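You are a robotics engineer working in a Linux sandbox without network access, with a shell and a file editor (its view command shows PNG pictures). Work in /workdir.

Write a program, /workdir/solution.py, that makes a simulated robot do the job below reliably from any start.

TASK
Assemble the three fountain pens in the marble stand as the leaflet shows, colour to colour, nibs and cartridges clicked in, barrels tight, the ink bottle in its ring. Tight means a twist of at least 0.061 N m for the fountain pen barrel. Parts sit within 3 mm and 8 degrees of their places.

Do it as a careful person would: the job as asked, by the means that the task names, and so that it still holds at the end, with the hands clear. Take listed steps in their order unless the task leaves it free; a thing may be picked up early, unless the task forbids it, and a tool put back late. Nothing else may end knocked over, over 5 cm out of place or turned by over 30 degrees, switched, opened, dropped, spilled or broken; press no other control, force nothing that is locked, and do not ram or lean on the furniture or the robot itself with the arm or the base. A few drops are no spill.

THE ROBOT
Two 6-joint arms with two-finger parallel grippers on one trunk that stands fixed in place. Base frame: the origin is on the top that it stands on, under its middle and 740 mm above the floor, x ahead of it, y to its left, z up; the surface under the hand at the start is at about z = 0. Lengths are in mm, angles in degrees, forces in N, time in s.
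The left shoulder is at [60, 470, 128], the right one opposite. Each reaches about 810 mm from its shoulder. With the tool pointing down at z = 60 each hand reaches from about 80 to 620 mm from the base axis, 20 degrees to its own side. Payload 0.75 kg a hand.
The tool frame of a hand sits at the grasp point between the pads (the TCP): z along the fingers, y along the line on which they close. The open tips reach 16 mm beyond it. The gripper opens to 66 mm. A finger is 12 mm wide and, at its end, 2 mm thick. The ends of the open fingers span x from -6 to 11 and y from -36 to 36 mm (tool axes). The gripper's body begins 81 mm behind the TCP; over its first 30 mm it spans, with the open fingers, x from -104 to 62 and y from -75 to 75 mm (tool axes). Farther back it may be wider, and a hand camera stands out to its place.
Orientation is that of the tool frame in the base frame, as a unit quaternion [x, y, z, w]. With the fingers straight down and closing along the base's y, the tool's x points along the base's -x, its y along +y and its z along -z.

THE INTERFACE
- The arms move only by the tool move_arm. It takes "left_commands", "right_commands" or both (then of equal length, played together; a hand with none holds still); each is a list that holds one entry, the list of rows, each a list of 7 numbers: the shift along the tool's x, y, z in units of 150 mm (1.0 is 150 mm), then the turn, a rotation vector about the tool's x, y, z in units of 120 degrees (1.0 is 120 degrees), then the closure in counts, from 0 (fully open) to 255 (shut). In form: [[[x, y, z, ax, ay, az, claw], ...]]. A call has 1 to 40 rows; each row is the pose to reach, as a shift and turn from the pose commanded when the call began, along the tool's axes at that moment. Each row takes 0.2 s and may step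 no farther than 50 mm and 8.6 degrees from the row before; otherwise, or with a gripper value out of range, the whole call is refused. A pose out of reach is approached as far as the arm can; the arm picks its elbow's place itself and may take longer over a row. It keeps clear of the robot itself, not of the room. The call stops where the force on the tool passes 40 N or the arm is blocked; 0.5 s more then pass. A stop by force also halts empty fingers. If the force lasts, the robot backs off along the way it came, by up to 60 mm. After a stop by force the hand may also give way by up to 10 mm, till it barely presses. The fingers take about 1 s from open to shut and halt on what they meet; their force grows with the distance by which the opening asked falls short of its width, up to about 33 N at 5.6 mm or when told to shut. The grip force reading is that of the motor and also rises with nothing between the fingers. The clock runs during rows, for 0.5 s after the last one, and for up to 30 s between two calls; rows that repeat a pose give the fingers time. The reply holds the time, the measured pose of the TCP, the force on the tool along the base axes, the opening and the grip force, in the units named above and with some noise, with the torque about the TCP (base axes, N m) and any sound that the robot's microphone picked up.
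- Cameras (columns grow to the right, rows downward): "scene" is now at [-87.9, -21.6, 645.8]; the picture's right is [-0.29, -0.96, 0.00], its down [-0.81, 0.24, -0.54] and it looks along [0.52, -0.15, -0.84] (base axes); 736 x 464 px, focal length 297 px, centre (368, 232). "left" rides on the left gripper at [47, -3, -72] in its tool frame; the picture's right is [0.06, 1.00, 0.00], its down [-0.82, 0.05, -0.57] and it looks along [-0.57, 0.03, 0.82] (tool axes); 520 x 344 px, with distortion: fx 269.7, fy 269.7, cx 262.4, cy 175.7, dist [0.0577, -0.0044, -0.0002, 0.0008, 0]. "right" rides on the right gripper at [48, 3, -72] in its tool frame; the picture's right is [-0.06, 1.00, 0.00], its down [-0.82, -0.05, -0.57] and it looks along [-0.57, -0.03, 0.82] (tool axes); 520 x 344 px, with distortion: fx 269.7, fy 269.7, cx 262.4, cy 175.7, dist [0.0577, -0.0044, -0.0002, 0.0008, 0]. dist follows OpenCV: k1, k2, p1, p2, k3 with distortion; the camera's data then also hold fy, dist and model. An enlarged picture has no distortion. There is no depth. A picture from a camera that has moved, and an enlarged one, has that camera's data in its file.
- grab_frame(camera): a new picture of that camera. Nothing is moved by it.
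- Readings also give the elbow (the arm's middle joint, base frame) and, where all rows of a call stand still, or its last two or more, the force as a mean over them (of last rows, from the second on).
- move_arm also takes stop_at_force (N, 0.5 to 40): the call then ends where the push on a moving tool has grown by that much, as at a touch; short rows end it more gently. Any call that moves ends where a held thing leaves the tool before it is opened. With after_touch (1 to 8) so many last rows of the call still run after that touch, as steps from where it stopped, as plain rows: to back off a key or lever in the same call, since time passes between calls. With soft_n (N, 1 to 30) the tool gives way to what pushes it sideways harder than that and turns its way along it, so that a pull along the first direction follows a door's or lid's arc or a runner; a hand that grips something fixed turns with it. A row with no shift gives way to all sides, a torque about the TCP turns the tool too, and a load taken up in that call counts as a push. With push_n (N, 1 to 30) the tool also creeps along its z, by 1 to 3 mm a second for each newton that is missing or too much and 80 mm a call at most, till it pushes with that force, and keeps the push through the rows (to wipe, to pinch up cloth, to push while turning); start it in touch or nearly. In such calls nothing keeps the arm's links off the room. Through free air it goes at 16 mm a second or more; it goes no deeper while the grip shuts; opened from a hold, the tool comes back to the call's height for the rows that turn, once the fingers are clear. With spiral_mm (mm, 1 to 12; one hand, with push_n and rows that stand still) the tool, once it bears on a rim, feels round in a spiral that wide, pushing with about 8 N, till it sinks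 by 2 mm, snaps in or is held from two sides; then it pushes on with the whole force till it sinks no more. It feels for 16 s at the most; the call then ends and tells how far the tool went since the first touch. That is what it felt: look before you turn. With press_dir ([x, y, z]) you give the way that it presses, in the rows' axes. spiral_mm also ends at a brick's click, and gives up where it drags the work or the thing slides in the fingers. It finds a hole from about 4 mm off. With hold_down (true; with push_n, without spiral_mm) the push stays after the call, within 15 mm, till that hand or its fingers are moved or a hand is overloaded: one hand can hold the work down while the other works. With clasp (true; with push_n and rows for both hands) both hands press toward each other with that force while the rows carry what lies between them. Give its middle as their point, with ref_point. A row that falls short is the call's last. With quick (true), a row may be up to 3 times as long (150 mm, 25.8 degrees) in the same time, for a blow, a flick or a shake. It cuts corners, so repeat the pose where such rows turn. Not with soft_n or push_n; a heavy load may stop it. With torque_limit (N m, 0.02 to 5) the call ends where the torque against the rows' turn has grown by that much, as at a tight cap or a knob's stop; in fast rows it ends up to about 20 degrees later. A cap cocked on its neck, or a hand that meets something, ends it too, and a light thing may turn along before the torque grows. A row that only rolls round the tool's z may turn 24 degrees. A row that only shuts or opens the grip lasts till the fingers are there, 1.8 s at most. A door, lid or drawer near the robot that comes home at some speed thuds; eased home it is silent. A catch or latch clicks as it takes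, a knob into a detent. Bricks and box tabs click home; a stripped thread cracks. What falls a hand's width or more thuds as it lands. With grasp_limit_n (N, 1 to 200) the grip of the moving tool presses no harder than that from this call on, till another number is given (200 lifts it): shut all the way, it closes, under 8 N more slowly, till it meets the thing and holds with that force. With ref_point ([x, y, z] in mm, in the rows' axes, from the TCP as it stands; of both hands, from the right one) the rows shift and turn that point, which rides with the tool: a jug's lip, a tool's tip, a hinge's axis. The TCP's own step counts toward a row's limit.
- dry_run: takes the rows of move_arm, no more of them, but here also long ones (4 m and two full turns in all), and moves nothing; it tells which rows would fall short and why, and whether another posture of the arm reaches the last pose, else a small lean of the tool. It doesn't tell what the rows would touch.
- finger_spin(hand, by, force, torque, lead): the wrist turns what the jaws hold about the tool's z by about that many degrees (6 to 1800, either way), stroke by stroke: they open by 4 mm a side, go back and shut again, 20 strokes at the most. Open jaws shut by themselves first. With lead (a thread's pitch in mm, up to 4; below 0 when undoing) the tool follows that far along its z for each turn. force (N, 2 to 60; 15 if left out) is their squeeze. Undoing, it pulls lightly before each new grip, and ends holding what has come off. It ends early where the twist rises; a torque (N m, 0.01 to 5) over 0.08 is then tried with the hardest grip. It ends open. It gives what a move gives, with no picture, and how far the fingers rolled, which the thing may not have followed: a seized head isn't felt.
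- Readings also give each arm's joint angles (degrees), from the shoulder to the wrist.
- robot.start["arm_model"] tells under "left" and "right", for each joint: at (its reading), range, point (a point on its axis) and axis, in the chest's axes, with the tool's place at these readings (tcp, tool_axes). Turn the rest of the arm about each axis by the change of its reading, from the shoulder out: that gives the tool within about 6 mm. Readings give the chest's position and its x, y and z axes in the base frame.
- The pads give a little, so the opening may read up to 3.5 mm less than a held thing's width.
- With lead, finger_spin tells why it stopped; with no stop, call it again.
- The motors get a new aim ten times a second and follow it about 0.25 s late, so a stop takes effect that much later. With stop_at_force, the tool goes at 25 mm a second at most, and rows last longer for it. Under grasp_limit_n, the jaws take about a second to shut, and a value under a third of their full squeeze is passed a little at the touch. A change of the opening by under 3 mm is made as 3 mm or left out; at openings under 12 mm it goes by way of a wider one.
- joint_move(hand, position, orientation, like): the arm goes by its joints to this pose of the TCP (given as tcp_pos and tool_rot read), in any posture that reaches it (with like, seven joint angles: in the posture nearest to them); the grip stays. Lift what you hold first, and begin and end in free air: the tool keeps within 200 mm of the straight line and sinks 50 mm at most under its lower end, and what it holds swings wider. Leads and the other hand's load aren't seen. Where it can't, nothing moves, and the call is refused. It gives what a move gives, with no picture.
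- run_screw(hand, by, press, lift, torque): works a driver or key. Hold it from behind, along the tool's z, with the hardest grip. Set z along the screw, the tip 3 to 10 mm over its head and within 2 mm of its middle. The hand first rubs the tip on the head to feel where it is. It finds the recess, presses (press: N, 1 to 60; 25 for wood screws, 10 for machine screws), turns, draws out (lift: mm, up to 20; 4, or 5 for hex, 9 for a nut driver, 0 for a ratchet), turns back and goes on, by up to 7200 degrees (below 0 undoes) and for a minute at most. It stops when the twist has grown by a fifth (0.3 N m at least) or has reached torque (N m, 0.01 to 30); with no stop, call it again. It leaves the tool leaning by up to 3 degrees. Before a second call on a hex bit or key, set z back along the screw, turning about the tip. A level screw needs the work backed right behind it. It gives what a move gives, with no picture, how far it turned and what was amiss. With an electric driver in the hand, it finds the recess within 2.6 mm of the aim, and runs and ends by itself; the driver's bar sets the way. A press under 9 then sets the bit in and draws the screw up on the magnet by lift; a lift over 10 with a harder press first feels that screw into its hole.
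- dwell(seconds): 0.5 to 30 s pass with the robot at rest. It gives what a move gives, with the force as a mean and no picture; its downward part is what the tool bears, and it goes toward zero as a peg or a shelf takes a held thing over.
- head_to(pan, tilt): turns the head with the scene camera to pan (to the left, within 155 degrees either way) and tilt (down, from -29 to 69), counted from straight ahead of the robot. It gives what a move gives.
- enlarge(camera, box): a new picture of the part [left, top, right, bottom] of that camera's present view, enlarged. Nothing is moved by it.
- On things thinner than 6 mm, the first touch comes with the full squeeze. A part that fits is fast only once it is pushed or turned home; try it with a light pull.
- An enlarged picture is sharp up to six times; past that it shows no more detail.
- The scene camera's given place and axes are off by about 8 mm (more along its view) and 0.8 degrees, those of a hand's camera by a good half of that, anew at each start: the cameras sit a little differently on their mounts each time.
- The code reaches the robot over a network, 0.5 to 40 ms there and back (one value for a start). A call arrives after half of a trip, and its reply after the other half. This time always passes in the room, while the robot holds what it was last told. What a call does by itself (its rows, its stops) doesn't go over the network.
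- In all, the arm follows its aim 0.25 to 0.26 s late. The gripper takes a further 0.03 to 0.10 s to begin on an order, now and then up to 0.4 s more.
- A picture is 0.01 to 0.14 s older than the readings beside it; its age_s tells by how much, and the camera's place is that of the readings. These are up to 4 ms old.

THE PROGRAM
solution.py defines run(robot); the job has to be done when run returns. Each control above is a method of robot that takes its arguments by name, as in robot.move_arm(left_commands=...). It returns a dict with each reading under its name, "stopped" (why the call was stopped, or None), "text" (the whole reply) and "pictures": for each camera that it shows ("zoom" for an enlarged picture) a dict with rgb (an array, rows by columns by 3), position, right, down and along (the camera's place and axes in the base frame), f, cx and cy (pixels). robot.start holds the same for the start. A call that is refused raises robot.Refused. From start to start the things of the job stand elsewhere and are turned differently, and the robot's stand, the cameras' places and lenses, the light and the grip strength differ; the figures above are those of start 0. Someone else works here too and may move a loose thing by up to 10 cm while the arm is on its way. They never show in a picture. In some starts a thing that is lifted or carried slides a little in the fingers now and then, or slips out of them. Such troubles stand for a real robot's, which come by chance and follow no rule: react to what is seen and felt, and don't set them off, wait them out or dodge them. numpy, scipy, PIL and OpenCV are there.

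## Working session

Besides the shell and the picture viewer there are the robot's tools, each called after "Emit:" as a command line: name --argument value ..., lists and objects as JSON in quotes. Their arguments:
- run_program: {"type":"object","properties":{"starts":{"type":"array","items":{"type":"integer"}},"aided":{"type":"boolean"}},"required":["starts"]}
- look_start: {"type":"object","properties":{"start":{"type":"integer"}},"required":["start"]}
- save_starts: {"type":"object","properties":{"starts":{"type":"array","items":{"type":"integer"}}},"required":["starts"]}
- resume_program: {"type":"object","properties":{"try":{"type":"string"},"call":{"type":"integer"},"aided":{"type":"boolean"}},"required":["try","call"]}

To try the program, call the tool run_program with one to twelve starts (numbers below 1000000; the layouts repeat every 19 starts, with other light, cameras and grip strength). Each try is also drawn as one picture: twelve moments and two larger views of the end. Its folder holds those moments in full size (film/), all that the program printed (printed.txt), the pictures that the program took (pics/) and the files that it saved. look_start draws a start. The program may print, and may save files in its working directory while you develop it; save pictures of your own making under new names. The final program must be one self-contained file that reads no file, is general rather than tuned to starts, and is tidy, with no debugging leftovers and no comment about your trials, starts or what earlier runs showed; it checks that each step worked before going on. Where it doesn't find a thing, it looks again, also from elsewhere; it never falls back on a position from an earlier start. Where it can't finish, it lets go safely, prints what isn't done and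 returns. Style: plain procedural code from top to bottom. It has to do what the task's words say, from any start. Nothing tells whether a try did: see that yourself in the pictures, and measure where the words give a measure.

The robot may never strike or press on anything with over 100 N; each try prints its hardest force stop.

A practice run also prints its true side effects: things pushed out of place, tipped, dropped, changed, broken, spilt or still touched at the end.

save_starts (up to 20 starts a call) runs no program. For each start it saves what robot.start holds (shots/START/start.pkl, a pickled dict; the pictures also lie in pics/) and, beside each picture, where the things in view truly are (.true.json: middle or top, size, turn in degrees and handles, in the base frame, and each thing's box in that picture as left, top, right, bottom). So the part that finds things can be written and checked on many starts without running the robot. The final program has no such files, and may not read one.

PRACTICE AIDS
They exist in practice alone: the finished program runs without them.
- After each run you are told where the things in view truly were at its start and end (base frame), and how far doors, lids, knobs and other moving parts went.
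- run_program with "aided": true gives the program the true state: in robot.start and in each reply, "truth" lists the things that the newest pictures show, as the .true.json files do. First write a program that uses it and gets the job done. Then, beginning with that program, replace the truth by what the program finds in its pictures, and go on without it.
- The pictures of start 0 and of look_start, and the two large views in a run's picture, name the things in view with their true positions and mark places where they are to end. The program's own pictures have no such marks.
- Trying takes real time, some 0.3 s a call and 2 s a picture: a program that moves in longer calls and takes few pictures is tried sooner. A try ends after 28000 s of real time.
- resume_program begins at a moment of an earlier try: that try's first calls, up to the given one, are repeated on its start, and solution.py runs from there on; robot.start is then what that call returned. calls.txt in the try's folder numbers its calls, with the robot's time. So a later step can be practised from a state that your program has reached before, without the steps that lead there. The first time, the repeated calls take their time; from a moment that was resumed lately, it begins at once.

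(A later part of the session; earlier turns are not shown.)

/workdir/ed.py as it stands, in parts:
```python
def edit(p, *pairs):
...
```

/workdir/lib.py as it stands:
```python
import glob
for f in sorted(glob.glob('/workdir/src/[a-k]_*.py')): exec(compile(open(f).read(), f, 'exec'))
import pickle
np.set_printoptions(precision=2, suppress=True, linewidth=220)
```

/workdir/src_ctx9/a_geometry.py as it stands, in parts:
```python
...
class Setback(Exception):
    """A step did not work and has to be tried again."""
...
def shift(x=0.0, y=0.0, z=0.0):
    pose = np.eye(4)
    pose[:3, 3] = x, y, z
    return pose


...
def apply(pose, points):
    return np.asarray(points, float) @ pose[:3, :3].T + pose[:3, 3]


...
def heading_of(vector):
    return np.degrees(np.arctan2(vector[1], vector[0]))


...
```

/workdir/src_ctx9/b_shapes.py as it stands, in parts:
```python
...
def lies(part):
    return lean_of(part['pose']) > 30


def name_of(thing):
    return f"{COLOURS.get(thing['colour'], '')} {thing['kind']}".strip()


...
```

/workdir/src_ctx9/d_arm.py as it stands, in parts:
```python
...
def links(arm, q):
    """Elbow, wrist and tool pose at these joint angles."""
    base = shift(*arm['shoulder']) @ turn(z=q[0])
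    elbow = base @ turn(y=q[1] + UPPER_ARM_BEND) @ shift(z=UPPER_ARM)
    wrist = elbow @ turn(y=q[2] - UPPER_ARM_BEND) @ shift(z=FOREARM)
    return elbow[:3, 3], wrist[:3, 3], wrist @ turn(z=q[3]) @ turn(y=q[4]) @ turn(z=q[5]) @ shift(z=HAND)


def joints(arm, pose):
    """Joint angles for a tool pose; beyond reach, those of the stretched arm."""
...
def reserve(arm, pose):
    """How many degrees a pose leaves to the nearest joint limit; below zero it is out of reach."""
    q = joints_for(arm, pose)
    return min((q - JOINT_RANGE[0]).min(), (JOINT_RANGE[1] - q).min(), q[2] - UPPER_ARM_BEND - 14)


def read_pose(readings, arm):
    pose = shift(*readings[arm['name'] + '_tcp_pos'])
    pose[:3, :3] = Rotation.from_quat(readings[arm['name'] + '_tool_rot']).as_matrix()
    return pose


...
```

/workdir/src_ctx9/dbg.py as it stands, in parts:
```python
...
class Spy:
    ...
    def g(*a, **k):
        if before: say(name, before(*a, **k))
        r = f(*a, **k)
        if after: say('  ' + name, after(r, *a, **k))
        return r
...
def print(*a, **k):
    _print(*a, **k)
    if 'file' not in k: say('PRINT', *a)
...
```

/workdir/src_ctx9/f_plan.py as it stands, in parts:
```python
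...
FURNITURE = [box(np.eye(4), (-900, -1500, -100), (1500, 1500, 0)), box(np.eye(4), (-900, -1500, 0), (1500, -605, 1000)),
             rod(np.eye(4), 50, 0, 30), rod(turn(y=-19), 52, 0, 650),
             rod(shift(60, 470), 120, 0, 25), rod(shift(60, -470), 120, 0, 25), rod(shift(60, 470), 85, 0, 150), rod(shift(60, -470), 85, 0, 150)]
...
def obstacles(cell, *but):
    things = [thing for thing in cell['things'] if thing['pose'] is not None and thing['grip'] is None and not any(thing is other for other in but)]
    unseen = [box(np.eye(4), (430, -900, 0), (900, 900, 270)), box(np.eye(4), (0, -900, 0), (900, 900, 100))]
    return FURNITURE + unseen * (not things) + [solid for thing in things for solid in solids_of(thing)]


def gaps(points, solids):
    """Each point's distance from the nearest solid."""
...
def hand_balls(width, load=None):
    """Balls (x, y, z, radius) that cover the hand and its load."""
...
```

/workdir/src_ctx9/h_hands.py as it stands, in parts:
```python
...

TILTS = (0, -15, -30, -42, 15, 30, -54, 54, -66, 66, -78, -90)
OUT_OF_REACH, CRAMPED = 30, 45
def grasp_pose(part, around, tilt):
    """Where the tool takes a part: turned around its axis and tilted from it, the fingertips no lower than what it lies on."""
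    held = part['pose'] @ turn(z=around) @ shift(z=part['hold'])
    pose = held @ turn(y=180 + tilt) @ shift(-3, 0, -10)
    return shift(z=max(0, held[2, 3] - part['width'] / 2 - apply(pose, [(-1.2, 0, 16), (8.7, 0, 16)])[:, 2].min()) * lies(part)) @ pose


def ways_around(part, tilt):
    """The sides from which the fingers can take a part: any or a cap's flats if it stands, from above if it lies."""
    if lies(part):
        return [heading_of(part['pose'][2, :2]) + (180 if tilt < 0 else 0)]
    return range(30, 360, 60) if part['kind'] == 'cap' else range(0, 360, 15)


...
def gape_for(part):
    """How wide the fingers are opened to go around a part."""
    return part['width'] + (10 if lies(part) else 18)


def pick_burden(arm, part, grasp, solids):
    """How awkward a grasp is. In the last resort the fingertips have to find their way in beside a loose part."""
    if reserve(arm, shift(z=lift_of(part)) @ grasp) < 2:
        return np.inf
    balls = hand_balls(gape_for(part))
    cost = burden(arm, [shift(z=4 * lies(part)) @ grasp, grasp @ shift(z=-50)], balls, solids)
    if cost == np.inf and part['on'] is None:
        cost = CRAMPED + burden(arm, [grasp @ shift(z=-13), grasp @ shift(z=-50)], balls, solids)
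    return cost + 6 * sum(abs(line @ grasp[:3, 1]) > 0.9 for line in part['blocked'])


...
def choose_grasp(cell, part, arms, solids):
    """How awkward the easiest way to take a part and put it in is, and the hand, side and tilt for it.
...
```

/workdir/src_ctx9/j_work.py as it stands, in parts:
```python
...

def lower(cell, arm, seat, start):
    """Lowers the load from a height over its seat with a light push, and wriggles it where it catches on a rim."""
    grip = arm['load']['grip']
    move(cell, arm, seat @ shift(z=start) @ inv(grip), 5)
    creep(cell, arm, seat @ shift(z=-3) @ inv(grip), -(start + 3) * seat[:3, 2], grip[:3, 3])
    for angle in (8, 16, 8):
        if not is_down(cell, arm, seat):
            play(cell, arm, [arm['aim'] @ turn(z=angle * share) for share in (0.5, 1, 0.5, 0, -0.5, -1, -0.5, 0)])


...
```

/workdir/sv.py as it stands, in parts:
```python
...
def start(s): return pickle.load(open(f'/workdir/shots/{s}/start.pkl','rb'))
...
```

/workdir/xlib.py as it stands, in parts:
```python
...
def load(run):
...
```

```bash
cd /workdir; cat > tmp/a.py <<'E'
from lib import *
d='runs/047_start70/'; L=pickle.load(open(d+'log.pkl','rb')); cell=pickle.load(open(d+'cell_blue_nib.pkl','rb')); arm=cell['arms'][0]
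print(arm['error'])
for n in list(range(238,250))+[255,256,257,258,268,270,272,274,285,287]:
    e=L[n-1]; r=e['r']
    if 'left_tcp_pos' not in r or e['name']=='enlarge': continue
    got=read_pose(r,arm); aim=L[n]['aims']['left']
    out=[]
    for P in (aim,got):
        q=joints(arm,P); el,wr,_=links(arm,q); pts=np.linspace(wr,el,61); g=gaps(pts,FURNITURE[3:4]); hb=hand_balls(14); gh=gaps(apply(P,hb[:,:3]),FURNITURE[3:4])-hb[:,3]
        out.append('fore %.0f@%d hand %.0f %s'%(g.min(),g.argmin(),gh.min(),hb[gh.argmin()].round()))
    print(n,(got-aim)[:3,3],'|'.join(out),q.round(),[l[:70] for l in r['text'].split('\n') if 'clear' in l or 'short' in l or 'robot' in l])
E
PYTHONPATH=. python3 tmp/a.py
```

```text
Traceback (most recent call last):
  File "/workdir/tmp/a.py", line 1, in <module>
    from lib import *
  File "/workdir/lib.py", line 2, in <module>
    for f in sorted(glob.glob('/workdir/src/[a-k]_*.py')): exec(compile(open(f).read(), f, 'exec'))
                                                           ~~~~^^^^^^^^^^^^^^^^^^^^^^^^^^^^^^^^^^^^
  File "/workdir/src/a_geometry.py", line 10, in <module>
    import cv2
ModuleNotFoundError: No module named 'cv2'
```

```bash
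cd /workdir; PYTHONPATH=.:$PYTHONPATH python3 tmp/a.py
```

```text
[ 0.26 -0.65  0.21 -3.49  0.25  0.41  2.96 -6.67  0.49]
238 [-1.73  0.8  -1.57] fore 311@0 hand 193 [-104.   75. -111.    6.]|fore 310@0 hand 192 [-104.   75. -111.    6.] [-60. -10. 138.  39.  43.  96.] []
239 [-1.8   2.8  -9.23] fore 324@0 hand 206 [-104.   75. -111.    6.]|fore 322@0 hand 204 [-104.   75. -111.    6.] [-60. -16. 131.  33.  53. 105.] []
240 [ 1.94  4.94 -8.99] fore 220@7 hand 121 [ 62. -61. -81.   6.]|fore 219@7 hand 119 [ 62. -61. -81.   6.] [-77.  21.  73.  -0.  67. -56.] []
241 [  0.65   0.94 -10.71] fore 143@18 hand 50 [-49.  75. -81.   6.]|fore 141@18 hand 48 [-49.  75. -81.   6.] [ -86.   42.   45.  -16.   71. -138.] []
244 [  2.75   0.03 -10.11] fore 110@25 hand 41 [-62.  75. -81.   6.]|fore 112@25 hand 41 [-62.  75. -81.   6.] [ -89.   56.   17.  -11.   87. -145.] []
245 [  1.69   0.05 -26.07] fore 110@25 hand 40 [-62.  75. -81.   6.]|fore 104@26 hand 36 [-76.  75. -81.   6.] [ -89.   60.   13.  -11.   89. -145.] []
246 [  1.57   0.8  -17.52] fore 114@25 hand 43 [-62.  75. -81.   6.]|fore 110@26 hand 41 [-62.  75. -81.   6.] [ -89.   58.   11.  -11.   90. -146.] []
247 [  1.87   0.1  -26.02] fore 114@25 hand 43 [-62.  75. -81.   6.]|fore 109@25 hand 39 [-76.  75. -81.   6.] [ -89.   58.   14.  -11.   89. -145.] []
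248 [  1.67  -0.   -28.62] fore 114@25 hand 43 [-62.  75. -81.   6.]|fore 110@25 hand 38 [-76.  75. -81.   6.] [ -89.   56.   18.  -11.   87. -145.] []
249 [ 1.17  0.4  -9.62] fore 114@25 hand 43 [-62.  75. -81.   6.]|fore 113@25 hand 41 [-62.  75. -81.   6.] [ -89.   56.   15.  -11.   88. -145.] []
255 [  1.39   0.05 -12.79] fore 114@24 hand 39 [-49.  75. -81.   6.]|fore 112@24 hand 37 [-49.  75. -81.   6.] [ -89.   55.   14.   -9.   94. -146.] []
256 [  0.35   0.78 -12.81] fore 112@24 hand 38 [-49.  75. -81.   6.]|fore 110@24 hand 35 [-49.  75. -81.   6.] [ -90.   55.   17.   -9.   93. -146.] []
257 [-1.13  1.08 -9.81] fore 110@25 hand 36 [-49.  75. -81.   6.]|fore 107@24 hand 33 [-49.  75. -81.   6.] [ -90.   56.   16.   -9.   94. -146.] []
258 [ -1.81   0.41 -10.15] fore 117@24 hand 42 [-49.  75. -81.   6.]|fore 113@24 hand 38 [-49.  75. -81.   6.] [ -90.   55.   14.   -9.   94. -146.] []
268 [  1.23   1.25 -17.41] fore 110@24 hand 37 [-49.  75. -81.   6.]|fore 109@24 hand 34 [-49.  75. -81.   6.] [ -89.   54.   19.   -9.   91. -146.] []
270 [  1.21   1.46 -28.76] fore 110@24 hand 38 [-49.  75. -81.   6.]|fore 104@25 hand 33 [-62.  75. -81.   6.] [ -90.   58.   14.   -9.   93. -146.] []
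272 [-2.32  1.41 -9.01] fore 110@25 hand 39 [-49.  75. -81.   6.]|fore 107@24 hand 35 [-62.  75. -81.   6.] [ -90.   56.   17.   -9.   91. -145.] []
274 [ -1.72   1.15 -12.47] fore 114@24 hand 42 [-49.  75. -81.   6.]|fore 109@25 hand 38 [-49.  75. -81.   6.] [ -90.   57.   11.   -9.   94. -146.] []
285 [ -1.44   0.57 -14.57] fore 109@25 hand 38 [-62.  75. -81.   6.]|fore 103@25 hand 34 [-62.  75. -81.   6.] [ -90.   59.   11.   -9.   93. -146.] []
287 [ -1.93   1.25 -13.24] fore 112@24 hand 40 [-49.  75. -81.   6.]|fore 108@24 hand 36 [-49.  75. -81.   6.] [ -90.   57.   14.   -9.   93. -146.] []
```

```bash
cd /workdir; cat > tmp/a.py <<'E'
exec(open('lib.py').read())
import time
for s,nm in ((67,'yellow barrel'),(70,'bottle'),(71,'yellow barrel'),(74,'yellow barrel'),(64,'red barrel')):
    cell=pickle.load(open(f'runs/047_start{s}/cell_end.pkl','rb')); part=[p for p in cell['parts'] if name_of(p)==nm][0]
    for a in cell['arms']: a['tried']=[]
    print(s,apply(part['pose'],(0,0,part['length']/2)),part['pose'][:3,2]); solids=obstacles(cell,part)
    for roll in (0,-20,20):
      o=[]
      for tilt,arm in product((-42,42,-66,66,-90,90,-110,110,-130,130,-145,145),cell['arms']):
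        c=pick_burden(arm,part,grasp_pose(part,ways_around(part,tilt)[0]+roll,tilt),solids)
        if c<np.inf: o.append('%s%d:%.0f'%(arm['name'][0],tilt,c))
      print('   ',roll,*o)
E
python3 tmp/a.py; grep -n "DROP" -A32 runs/047_start69/trace.txt | cut -c1-190
```

```text
67 [373.99 -64.92  10.95] [-0.99  0.11  0.05]
    0
    -20
    20
70 [ 111.38 -214.76   21.59] [ 0.32 -0.95 -0.01]
    0
    -20 r-66:49 r66:1 r-90:0 r90:1 r-110:3
    20
71 [ 742.61 -340.42    8.95] [-0.05 -1.   -0.  ]
    0
    -20
    20
74 [79.65 48.45  7.28] [-0.65 -0.76 -0.03]
    0 l110:2 r110:2 l-130:0 l-145:4
    -20 l110:47 r110:47 l-130:46
    20 l110:49 l-130:48
64 [ 292.28 -283.42   25.91] [-0.42 -0.9  -0.1 ]
    0
    -20
    20
157:[436] DROP red barrel ('creep', np.int64(0)) at [ 212.7 -103.3  103.6]
158-[438] PRINT red barrel: dropped on purpose
159-[444]   side_view off [0. 0. 4.] worth 207
160-[447]   look #63 red cap m0.16 L228 moved [0. 0. 0.] lean [0. 0.] yaw -0.0 est-true [  4.1  21.  -46. ] tilt 1
161-[447] PRINT red barrel: the red cap is not where it was
162-[453] saved again_453
163-[461]   side_view off [0. 0. 4.] worth 207
164-[463]   look #64 red cap m0.14 L188 moved [0. 0. 0.] lean [0. 0.] yaw 0.0 est-true [  6.3  21.6 -45. ] tilt 1
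165-[463] PRINT red barrel: the red cap is not where it was
166-[469] saved again_469
167-[476] set_down 
168-[477]    STOP: stopped in row 29 (right hand): the force on the tool passed its limit at 40 N (the readin [230.4, 447.5, 329.4] [179.4, -161.9, 164.6]
169-[477] PRINT red barrel: the right arm stopped: stopped in row 29 (right hand): the force on the tool passed its limit at 40 N (the readings are from after the stop); the commanded pose i
170-[483] set_down 
171-[484]    STOP: stopped in row 7 (right hand): the force on the tool passed its limit at 44 N (the reading [230.4, 447.7, 329.8] [108.7, -131.7, 133.3]
172-[484] PRINT red barrel: the right arm stopped: stopped in row 7 (right hand): the force on the tool passed its limit at 44 N (the readings are from after the stop); the commanded pose is
173-[490] set_down 
174-[502]   creep left 0.3: -0.6,-0.4,-1 -0.5,0.5,3 -0.4,0.6,-1 0.1,-0.3,-4 0.0,-0.6,-1 -0.4,0.1,0 -0.2,-0.8,2 0.5,0.3,1 1.1,1.2,-0 -0.2,-0.1,-0 -0.4,-0.9,-1 -0.4,0.2,1 8.8,-2.2,-2 10.6,-2.5
175-[505]   set_down [  52.8 -115.9   -1.3]
176-[505] PRINT red barrel: it has to be taken anew
177-[512] saved again_512
178-[520]   sightings 0s 0.66 [  69.1 -100.8   56.5] up | 0.66 [134.2 -87.2  56.5] up | 0.52 [ 178.3 -119.3   56.5] up |
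179-[520]   truth ([65.0, -142.0, 8.0], 90, 101.0)
180-[520]   sightings 28s 1.55 [  63.7 -121.5    7.7] head -165 | 1.19 [ 128.3 -100.5   31.8] head 14 | 1.16 [  61.7 -121.6    7.7] head 14 |
181-[520]   truth ([65.0, -142.0, 8.0], 90, 101.0)
182-[527]   look #66 red barrel m0.54 L194 moved [ 9.7 -2.8 -0.7] lean [-55.6 -13.6] yaw 0.0 est-true [ 8.6 17.   0.1] tilt 90
183-[527]   plan_grasp right around 0 tilt -54 cost 8.8
184-[529]   travel tried 100 to [  20.8 -138.    53.4]
185-[530]   look #67 red barrel m0.98 L162 moved [ 1.5 -0.  -2.5] lean [-55.8 -13.1] yaw 0.1 est-true [10.2 16.6 -3.3] tilt 90
186-[530]   plan_grasp right around 359 tilt -54 cost 10.3
187-[534]   look #68 red barrel m0.98 L150 moved [-0.2 -0.1  1.9] lean [-55.8 -13.1] yaw 0.0 est-true [10.  16.5 -1.9] tilt 90
188-[540]   creep left 2.6: 1.3,-0.5,0 0.1,-0.5,0 0.5,0.0,-1 0.1,-0.3,1 2.0,0.1,-2
189-[542]   side_view off [ -0. -80.   4.] worth 132
```

```bash
cd /workdir; cat > tmp/e.py <<'E'
from ed import edit
edit('src/h_hands.py',("-66, 66, -78, -90)","-66, 66, -78, -90, 90, -110, 110, -130, 130)"),
("""    return shift(z=max(0, held[2, 3] - part['width'] / 2 - apply(pose, [(-1.2, 0, 16), (8.7, 0, 16)])[:, 2].min()) * lies(part)) @ pose
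""","""    tips = apply(pose, [(x, side * (gape_for(part) / 2 + 2), 16) for x in (-1.2, 8.7) for side in (-1, 1)])
    return shift(z=max(0, held[2, 3] - part['width'] / 2 - tips[:, 2].min()) * lies(part)) @ pose
"""),
("if it stands, from above if it lies.","if it stands, about from above if it lies."),
("        return [heading_of(part['pose'][2, :2]) + (180 if tilt < 0 else 0)]","        return heading_of(part['pose'][2, :2]) + (180 if tilt < 0 else 0) + np.array([0, -20, 20])"),
("    return cost + 6 * sum(","    return cost + 25 * abs(grasp[2, 1]) * lies(part) + 6 * sum("))
edit('src/j_work.py',("""        lower(cell, arm, seat, start)
""","""        if min(reserve(arm, shift(z=z) @ seat @ inv(part['grip'])) for z in (0, start)) < -4:
            raise Setback('held as it is, it cannot be brought to its seat')
        lower(cell, arm, seat, start)
"""))
E
PYTHONPATH=. python3 tmp/e.py; cat > tmp/a.py <<'E'
exec(open('lib.py').read())
import time
for s,nm in (('047_start67','yellow barrel'),('047_start70','bottle'),('047_start71','yellow barrel'),('047_start74','yellow barrel'),('046_start65','red nib')):
    cell=pickle.load(open(f'runs/{s}/cell_end.pkl','rb')); part=[p for p in cell['parts'] if name_of(p)==nm][0]
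    for a in cell['arms']: a['tried']=[]
    t=time.time(); c,p=choose_grasp(cell,part,cell['arms'],obstacles(cell,part)); print(s,c,p and (p[0]['name'],*p[1:]),round(time.time()-t,1))
E
python3 tmp/a.py; grep -n "JOINT_RANGE =" src/d_arm.py; python3 -c "
import pickle;s=pickle.load(open('/workdir/shots/0/start.pkl','rb'));print([j['range'] for j in s['arm_model']['left']['joints']] if 'joints' in s['arm_model']['left'] else s['arm_model']['left'])"; ls runs/047_start70/cell_again* runs/047_start74/cell_again* | tr '\n' ' '; grep -n "PRINT\|saved again" runs/047_start74/trace.txt | head -5;  grep -n "PRINT\|saved again" runs/047_start70/trace.txt | head -8
```

```text
047_start67 inf None 0.4
047_start70 19.740432659863913 ('right', np.float64(-199.5467464397157), 66) 0.4
047_start71 inf None 0.0
047_start74 39.03611895671681 ('left', np.float64(179.27478061185826), -130) 0.4
046_start65 38.66666666666667 ('left', np.float64(4.145467310778599), -130) 0.3
6:JOINT_RANGE = np.array([[-165, -95, 12, -160, 14, -168], [165, 66, 170, 160, 121, 168]])
{'at': [0.18, -3.79, 0.0, 99.13, -0.12, 85.45, 0.12], 'range': [[-175.0, 175.0], [-104.0, 70.0], [0.0, 0.0], [2.0, 178.0], [-175.0, 175.0], [-105.0, 126.0], [-175.0, 175.0]], 'point': [[60.0, 470.0, -48.0], [60.0, 470.0, 0.0], [60.0, 470.0, 0.0], [99.6, 469.9, 303.3], [298.7, 469.3, 284.7], [398.3, 468.9, 275.4], [396.8, 469.2, 170.7]], 'axis': [[0.0, 0.0, -1.0], [0.0031, 1.0, 0.0], [0.0, 0.0, 0.0], [0.0031, 1.0, 0.0], [-0.9957, 0.0031, 0.093], [0.0033, 1.0, 0.0021], [0.0137, -0.0021, 0.9999]], 'slides': [False, False, False, False, False, False, False], 'tcp': [395.6, 469.4, 75.7], 'tool_axes': [[-0.9999, 0.0003, 0.0129], [0.0003, 1.0, 0.0021], [-0.0129, 0.0021, -0.9999]]}
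runs/047_start70/cell_again_1001.pkl runs/047_start70/cell_again_1023.pkl runs/047_start70/cell_again_1044.pkl runs/047_start70/cell_again_1064.pkl runs/047_start70/cell_again_1085.pkl runs/047_start70/cell_again_1107.pkl runs/047_start70/cell_again_1129.pkl runs/047_start70/cell_again_1151.pkl runs/047_start70/cell_again_341.pkl runs/047_start70/cell_again_979.pkl runs/047_start74/cell_again_434.pkl runs/047_start74/cell_again_695.pkl runs/047_start74/cell_again_732.pkl runs/047_start74/cell_again_766.pkl runs/047_start74/cell_again_804.pkl runs/047_start74/cell_again_825.pkl runs/047_start74/cell_again_859.pkl runs/047_start74/cell_again_880.pkl runs/047_start74/cell_again_900.pkl runs/047_start74/cell_again_920.pkl 157:[427] PRINT red barrel: dropped on purpose
158:[434] saved again_434
216:[690] PRINT yellow barrel: dropped on purpose
217:[695] saved again_695
228:[725] PRINT yellow barrel: the fingers cannot get at it
106:[314] PRINT blue nib: it stuck 64 mm above its seat
110:[334] PRINT blue nib: it has to be taken anew
111:[341] saved again_341
227:[727] PRINT blue barrel: dropped on purpose
278:[974] PRINT bottle: dropped on purpose
279:[979] saved again_979
283:[994] PRINT bottle: the fingers cannot get at it
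284:[1001] saved again_1001
```

```bash
cd /workdir; echo "{'stop': True}" > conf.txt; echo "runs/047_start74/cell_again_695.pkl yellow_barrel" > resume.txt; ./build.sh dbg.py
```

```text
(no output)
```

Emit:
resume_program --try "runs/047_start74" --call 695 --aided true

```text
start 74: the program ran to its end; ended at 1801 s after 241 calls; force stops 0; side effects: none; picture: runs/048_start74/film.png
truly, at the start (base frame, mm): marble pen stand middle [273.0, -28.0, 24.0], turned -86.0 degrees; fountain pen cap middle [366.0, 125.0, 29.0], turned -40.0 degrees; fountain pen cap middle [142.0, -68.0, 29.0], turned 151.0 degrees; fountain pen cap middle [85.0, -81.0, 29.0], turned 59.0 degrees; ink bottle middle [75.0, -197.0, 27.0], turned -33.0 degrees; nib section middle [259.0, 162.0, 44.0], turned 105.0 degrees; ink cartridge middle [233.0, -303.0, 37.0], turned 89.0 degrees; fountain pen barrel middle [291.0, -259.0, 57.0], turned 89.0 degrees; nib section middle [236.0, 249.0, 44.0], turned 105.0 degrees; ink cartridge middle [234.0, -258.0, 37.0], turned 89.0 degrees; fountain pen barrel middle [290.0, -304.0, 57.0], turned 89.0 degrees; nib section middle [248.0, 205.0, 44.0], turned 105.0 degrees; ink cartridge middle [235.0, -213.0, 37.0], turned 89.0 degrees; fountain pen barrel middle [292.0, -214.0, 57.0], turned 89.0 degrees; letter block middle [313.0, 515.0, 21.0], turned -90.0 degrees; thumb nut middle [405.0, 540.0, 7.0], turned 90.0 degrees
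truly, at the end (base frame, mm): marble pen stand middle [273.0, -28.0, 24.0], turned -86.0 degrees; fountain pen cap middle [273.0, 52.0, 53.0], turned -146.0 degrees; fountain pen cap middle [276.0, 1.0, 53.0], turned 92.0 degrees; fountain pen cap middle [280.0, -51.0, 53.0], turned 29.0 degrees; ink bottle middle [279.0, -109.0, 51.0], turned 61.0 degrees; fountain pen barrel middle [273.0, 52.0, 131.0], turned 18.0 degrees; fountain pen barrel middle [277.0, 1.0, 131.0], turned 1.0 degrees; fountain pen barrel middle [280.0, -51.0, 131.0], turned -74.0 degrees; letter block middle [247.0, 465.0, 21.0], turned -90.0 degrees; letter block middle [247.0, 515.0, 21.0], turned -90.0 degrees; letter block middle [313.0, 515.0, 21.0], turned -90.0 degrees; blue type tray middle [280.0, 490.0, 6.0], turned -90.0 degrees; thumb nut middle [405.0, 540.0, 7.0], turned 90.0 degrees; cartridge holder middle [263.0, -259.0, 16.0], turned -92.0 degrees; header stamp block middle [265.0, 720.0, 32.0], turned -90.0 degrees; nib holder middle [219.0, 197.0, 27.0], turned -75.0 degrees
yellow barrel: it has to be taken anew
The three pens and the bottle are in the stand.
```

```bash
cd /workdir; echo "runs/047_start70/cell_again_979.pkl bottle" > resume.txt; grep -v "stroke\|sightings\|truth (" runs/048*/trace.txt | head -32 | cut -c1-170
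```

```text
[0] saved yellow_barrel
[0] === yellow barrel t=1238 real 443
[0] saved again_0
[14]   look #2 yellow barrel m0.33 L194 moved [0. 0. 0.] lean [-31.9 -31.9] yaw 0.0 est-true [-0.7  4.7 21.8] tilt 90
[30]   look #4 yellow barrel m0.46 L164 moved [ 5.8 -5.  -1.4] lean [-36.6 -44.1] yaw 0.6 est-true [ 6.3  8.2 -1. ] tilt 90
[30]   plan_grasp left around 359 tilt -130 cost 39.2
[33]   look #5 yellow barrel m0.99 L139 moved [ 0.  -0.1 -0.5] lean [-36.3 -44.4] yaw 0.0 est-true [ 6.   8.3 -1.6] tilt 90
[33]   plan_grasp left around 359 tilt -130 cost 39.7
[37]   look #6 yellow barrel m0.96 L137 moved [ 0.   0.2 -0. ] lean [-36.3 -44.3] yaw 0.0 est-true [ 6.1  8.5 -1.7] tilt 90
[43]   creep left -0.6: -0.6,0.4,0 -0.2,-0.3,-1 -1.1,-1.4,0 0.3,0.3,0 0.3,1.0,-0
[45] set_down 
[57]   creep left 2.5: -0.2,-0.7,0 -0.8,0.6,0 -0.6,0.8,0 -0.1,0.9,0 0.5,-0.1,-1 0.7,-0.3,-0 -0.7,-0.9,1 -0.2,0.1,0 0.6,-0.1,-0 -0.2,-0.0,-0 -0.3,1.0,-2
[60]   set_down [134.7 118.4   7.3]
[60] PRINT yellow barrel: it has to be taken anew
[67] saved again_67
[80]   look #8 yellow barrel m0.00 L188 moved [0. 0. 0.] lean [-40.5 -40.5] yaw 0.0 est-true [ 23.  103.3  -0.3] tilt 90
[90]   travel tried 100 to [129.8 -30.8  41.6]
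[94]   look #10 yellow barrel m0.31 L197 moved [9.4 0.6 0.8] lean [  9.  -56.5] yaw -3.9 est-true [ 5.3  8.2 -0.9] tilt 90
[94]   plan_grasp right around -175 tilt 54 cost 14.3
[100]   look #11 yellow barrel m0.94 L157 moved [-3.   0.8 -0.8] lean [  7.2 -56.8] yaw -0.1 est-true [ 3.6  9.3 -0.8] tilt 90
[100]   plan_grasp right around -195 tilt 54 cost 14.3
[104]   look #12 yellow barrel m0.97 L147 moved [ 0.3 -0.2  0.3] lean [  7.3 -56.8] yaw -0.1 est-true [ 3.8  9.  -0.4] tilt 90
[110]   creep left -0.9: -0.8,0.7,-1 -0.1,0.6,0 0.1,0.2,-0 -1.0,-0.3,1 0.8,-0.5,0
[112]   side_view off [11.3 11.3  4. ] worth 193
[115]   look #13 yellow cap m0.88 L217 moved [-0.4 -0.   0.5] lean [-0.1 -0.2] yaw 0.6 est-true [4.4 8.4 0.5] tilt 0
[116]   load #14 m0.85 tip moved [1.7 0.9 1. ] turn [-1.1 -0.1  2. ] est-true [4.2 9.  0.2] tilt 1
[134]   creep left 6.4: -0.5,1.0,-1 -1.5,0.4,0 -0.5,-0.1,0 -0.2,-0.4,-0 0.8,0.5,0 0.1,0.2,-0 -0.1,-0.0,-1 -0.0,-0.3,1 0.1,-0.8,-0 1.2,-0.2,-0 0.4,0.0,0 0.4,0.1,-1 -0.2,-1
[134]   lower [ 1.4 -0.9  3.4 -0.6 -0.7 -0.3] F [ 1.2  0.1 10.4] w 13.9 g 32
[138]   look #15 yellow barrel m0.93 L154 moved [ 0.4 -1.1  0.4] lean [-0.  -0.6] yaw -0.1 est-true [3.6 7.9 1.1] tilt 0
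[143]   look #16 yellow barrel m0.76 L127 moved [ 0.1  1.1 -0.6] lean [-1.3 -0.7] yaw 0.0 est-true [4.6 9.5 0.5] tilt 0
[147]   look #17 yellow barrel m0.85 L128 moved [ 0.1  0.2 -0.4] lean [-0.2  0.1] yaw 0.1 est-true [4.  9.1 0.1] tilt 0
[153]   creep left 1.6: 0.4,-0.4,-1 -0.6,0.2,-0 -0.3,0.2,0 -0.3,0.4,0 -0.5,-0.1,-2
```

Emit:
resume_program --try "runs/047_start70" --call 979 --aided true

```text
start 70: the program ran to its end; ended at 1934 s after 51 calls; force stops 0; side effects: none; picture: runs/049_start70/film.png
truly, at the start (base frame, mm): marble pen stand middle [28.0, -204.0, 24.0], turned -81.0 degrees; fountain pen cap middle [505.0, 180.0, 29.0], turned 24.0 degrees; fountain pen cap middle [281.0, -127.0, 29.0], turned -62.0 degrees; fountain pen cap middle [255.0, 25.0, 29.0], turned -19.0 degrees; ink bottle middle [269.0, -39.0, 27.0], turned 45.0 degrees; nib section middle [267.0, 175.0, 44.0], turned 77.0 degrees; ink cartridge middle [269.0, -318.0, 37.0], turned 103.0 degrees; fountain pen barrel middle [314.0, -261.0, 57.0], turned 103.0 degrees; nib section middle [287.0, 263.0, 44.0], turned 77.0 degrees; ink cartridge middle [258.0, -274.0, 37.0], turned 103.0 degrees; fountain pen barrel middle [324.0, -305.0, 57.0], turned 103.0 degrees; nib section middle [277.0, 219.0, 44.0], turned 77.0 degrees; ink cartridge middle [248.0, -230.0, 37.0], turned 103.0 degrees; fountain pen barrel middle [303.0, -217.0, 57.0], turned 103.0 degrees; letter block middle [313.0, 515.0, 21.0], turned -90.0 degrees; thumb nut middle [405.0, 540.0, 7.0], turned 90.0 degrees
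truly, at the end (base frame, mm): marble pen stand middle [28.0, -204.0, 24.0], turned -81.0 degrees; fountain pen cap middle [21.0, -124.0, 53.0], turned -86.0 degrees; fountain pen cap middle [30.0, -176.0, 53.0], turned -84.0 degrees; fountain pen cap middle [38.0, -227.0, 53.0], turned 34.0 degrees; ink bottle middle [40.0, -286.0, 51.0], turned 119.0 degrees; fountain pen barrel middle [21.0, -124.0, 131.0], turned 63.0 degrees; fountain pen barrel middle [29.0, -176.0, 131.0], turned -100.0 degrees; fountain pen barrel middle [38.0, -227.0, 131.0], turned 62.0 degrees; letter block middle [247.0, 465.0, 21.0], turned -90.0 degrees; letter block middle [247.0, 515.0, 21.0], turned -90.0 degrees; letter block middle [313.0, 515.0, 21.0], turned -90.0 degrees; blue type tray middle [280.0, 490.0, 6.0], turned -90.0 degrees; thumb nut middle [405.0, 540.0, 7.0], turned 90.0 degrees; cartridge holder middle [287.0, -268.0, 16.0], turned -77.0 degrees; header stamp block middle [265.0, 720.0, 32.0], turned -90.0 degrees; nib holder middle [248.0, 226.0, 27.0], turned -103.0 degrees
The three pens and the bottle are in the stand.
```

```bash
cd /workdir; rm -f resume.txt
cat conf.txt; ./build.sh dbg.py
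```

```text
{'stop': True}
```

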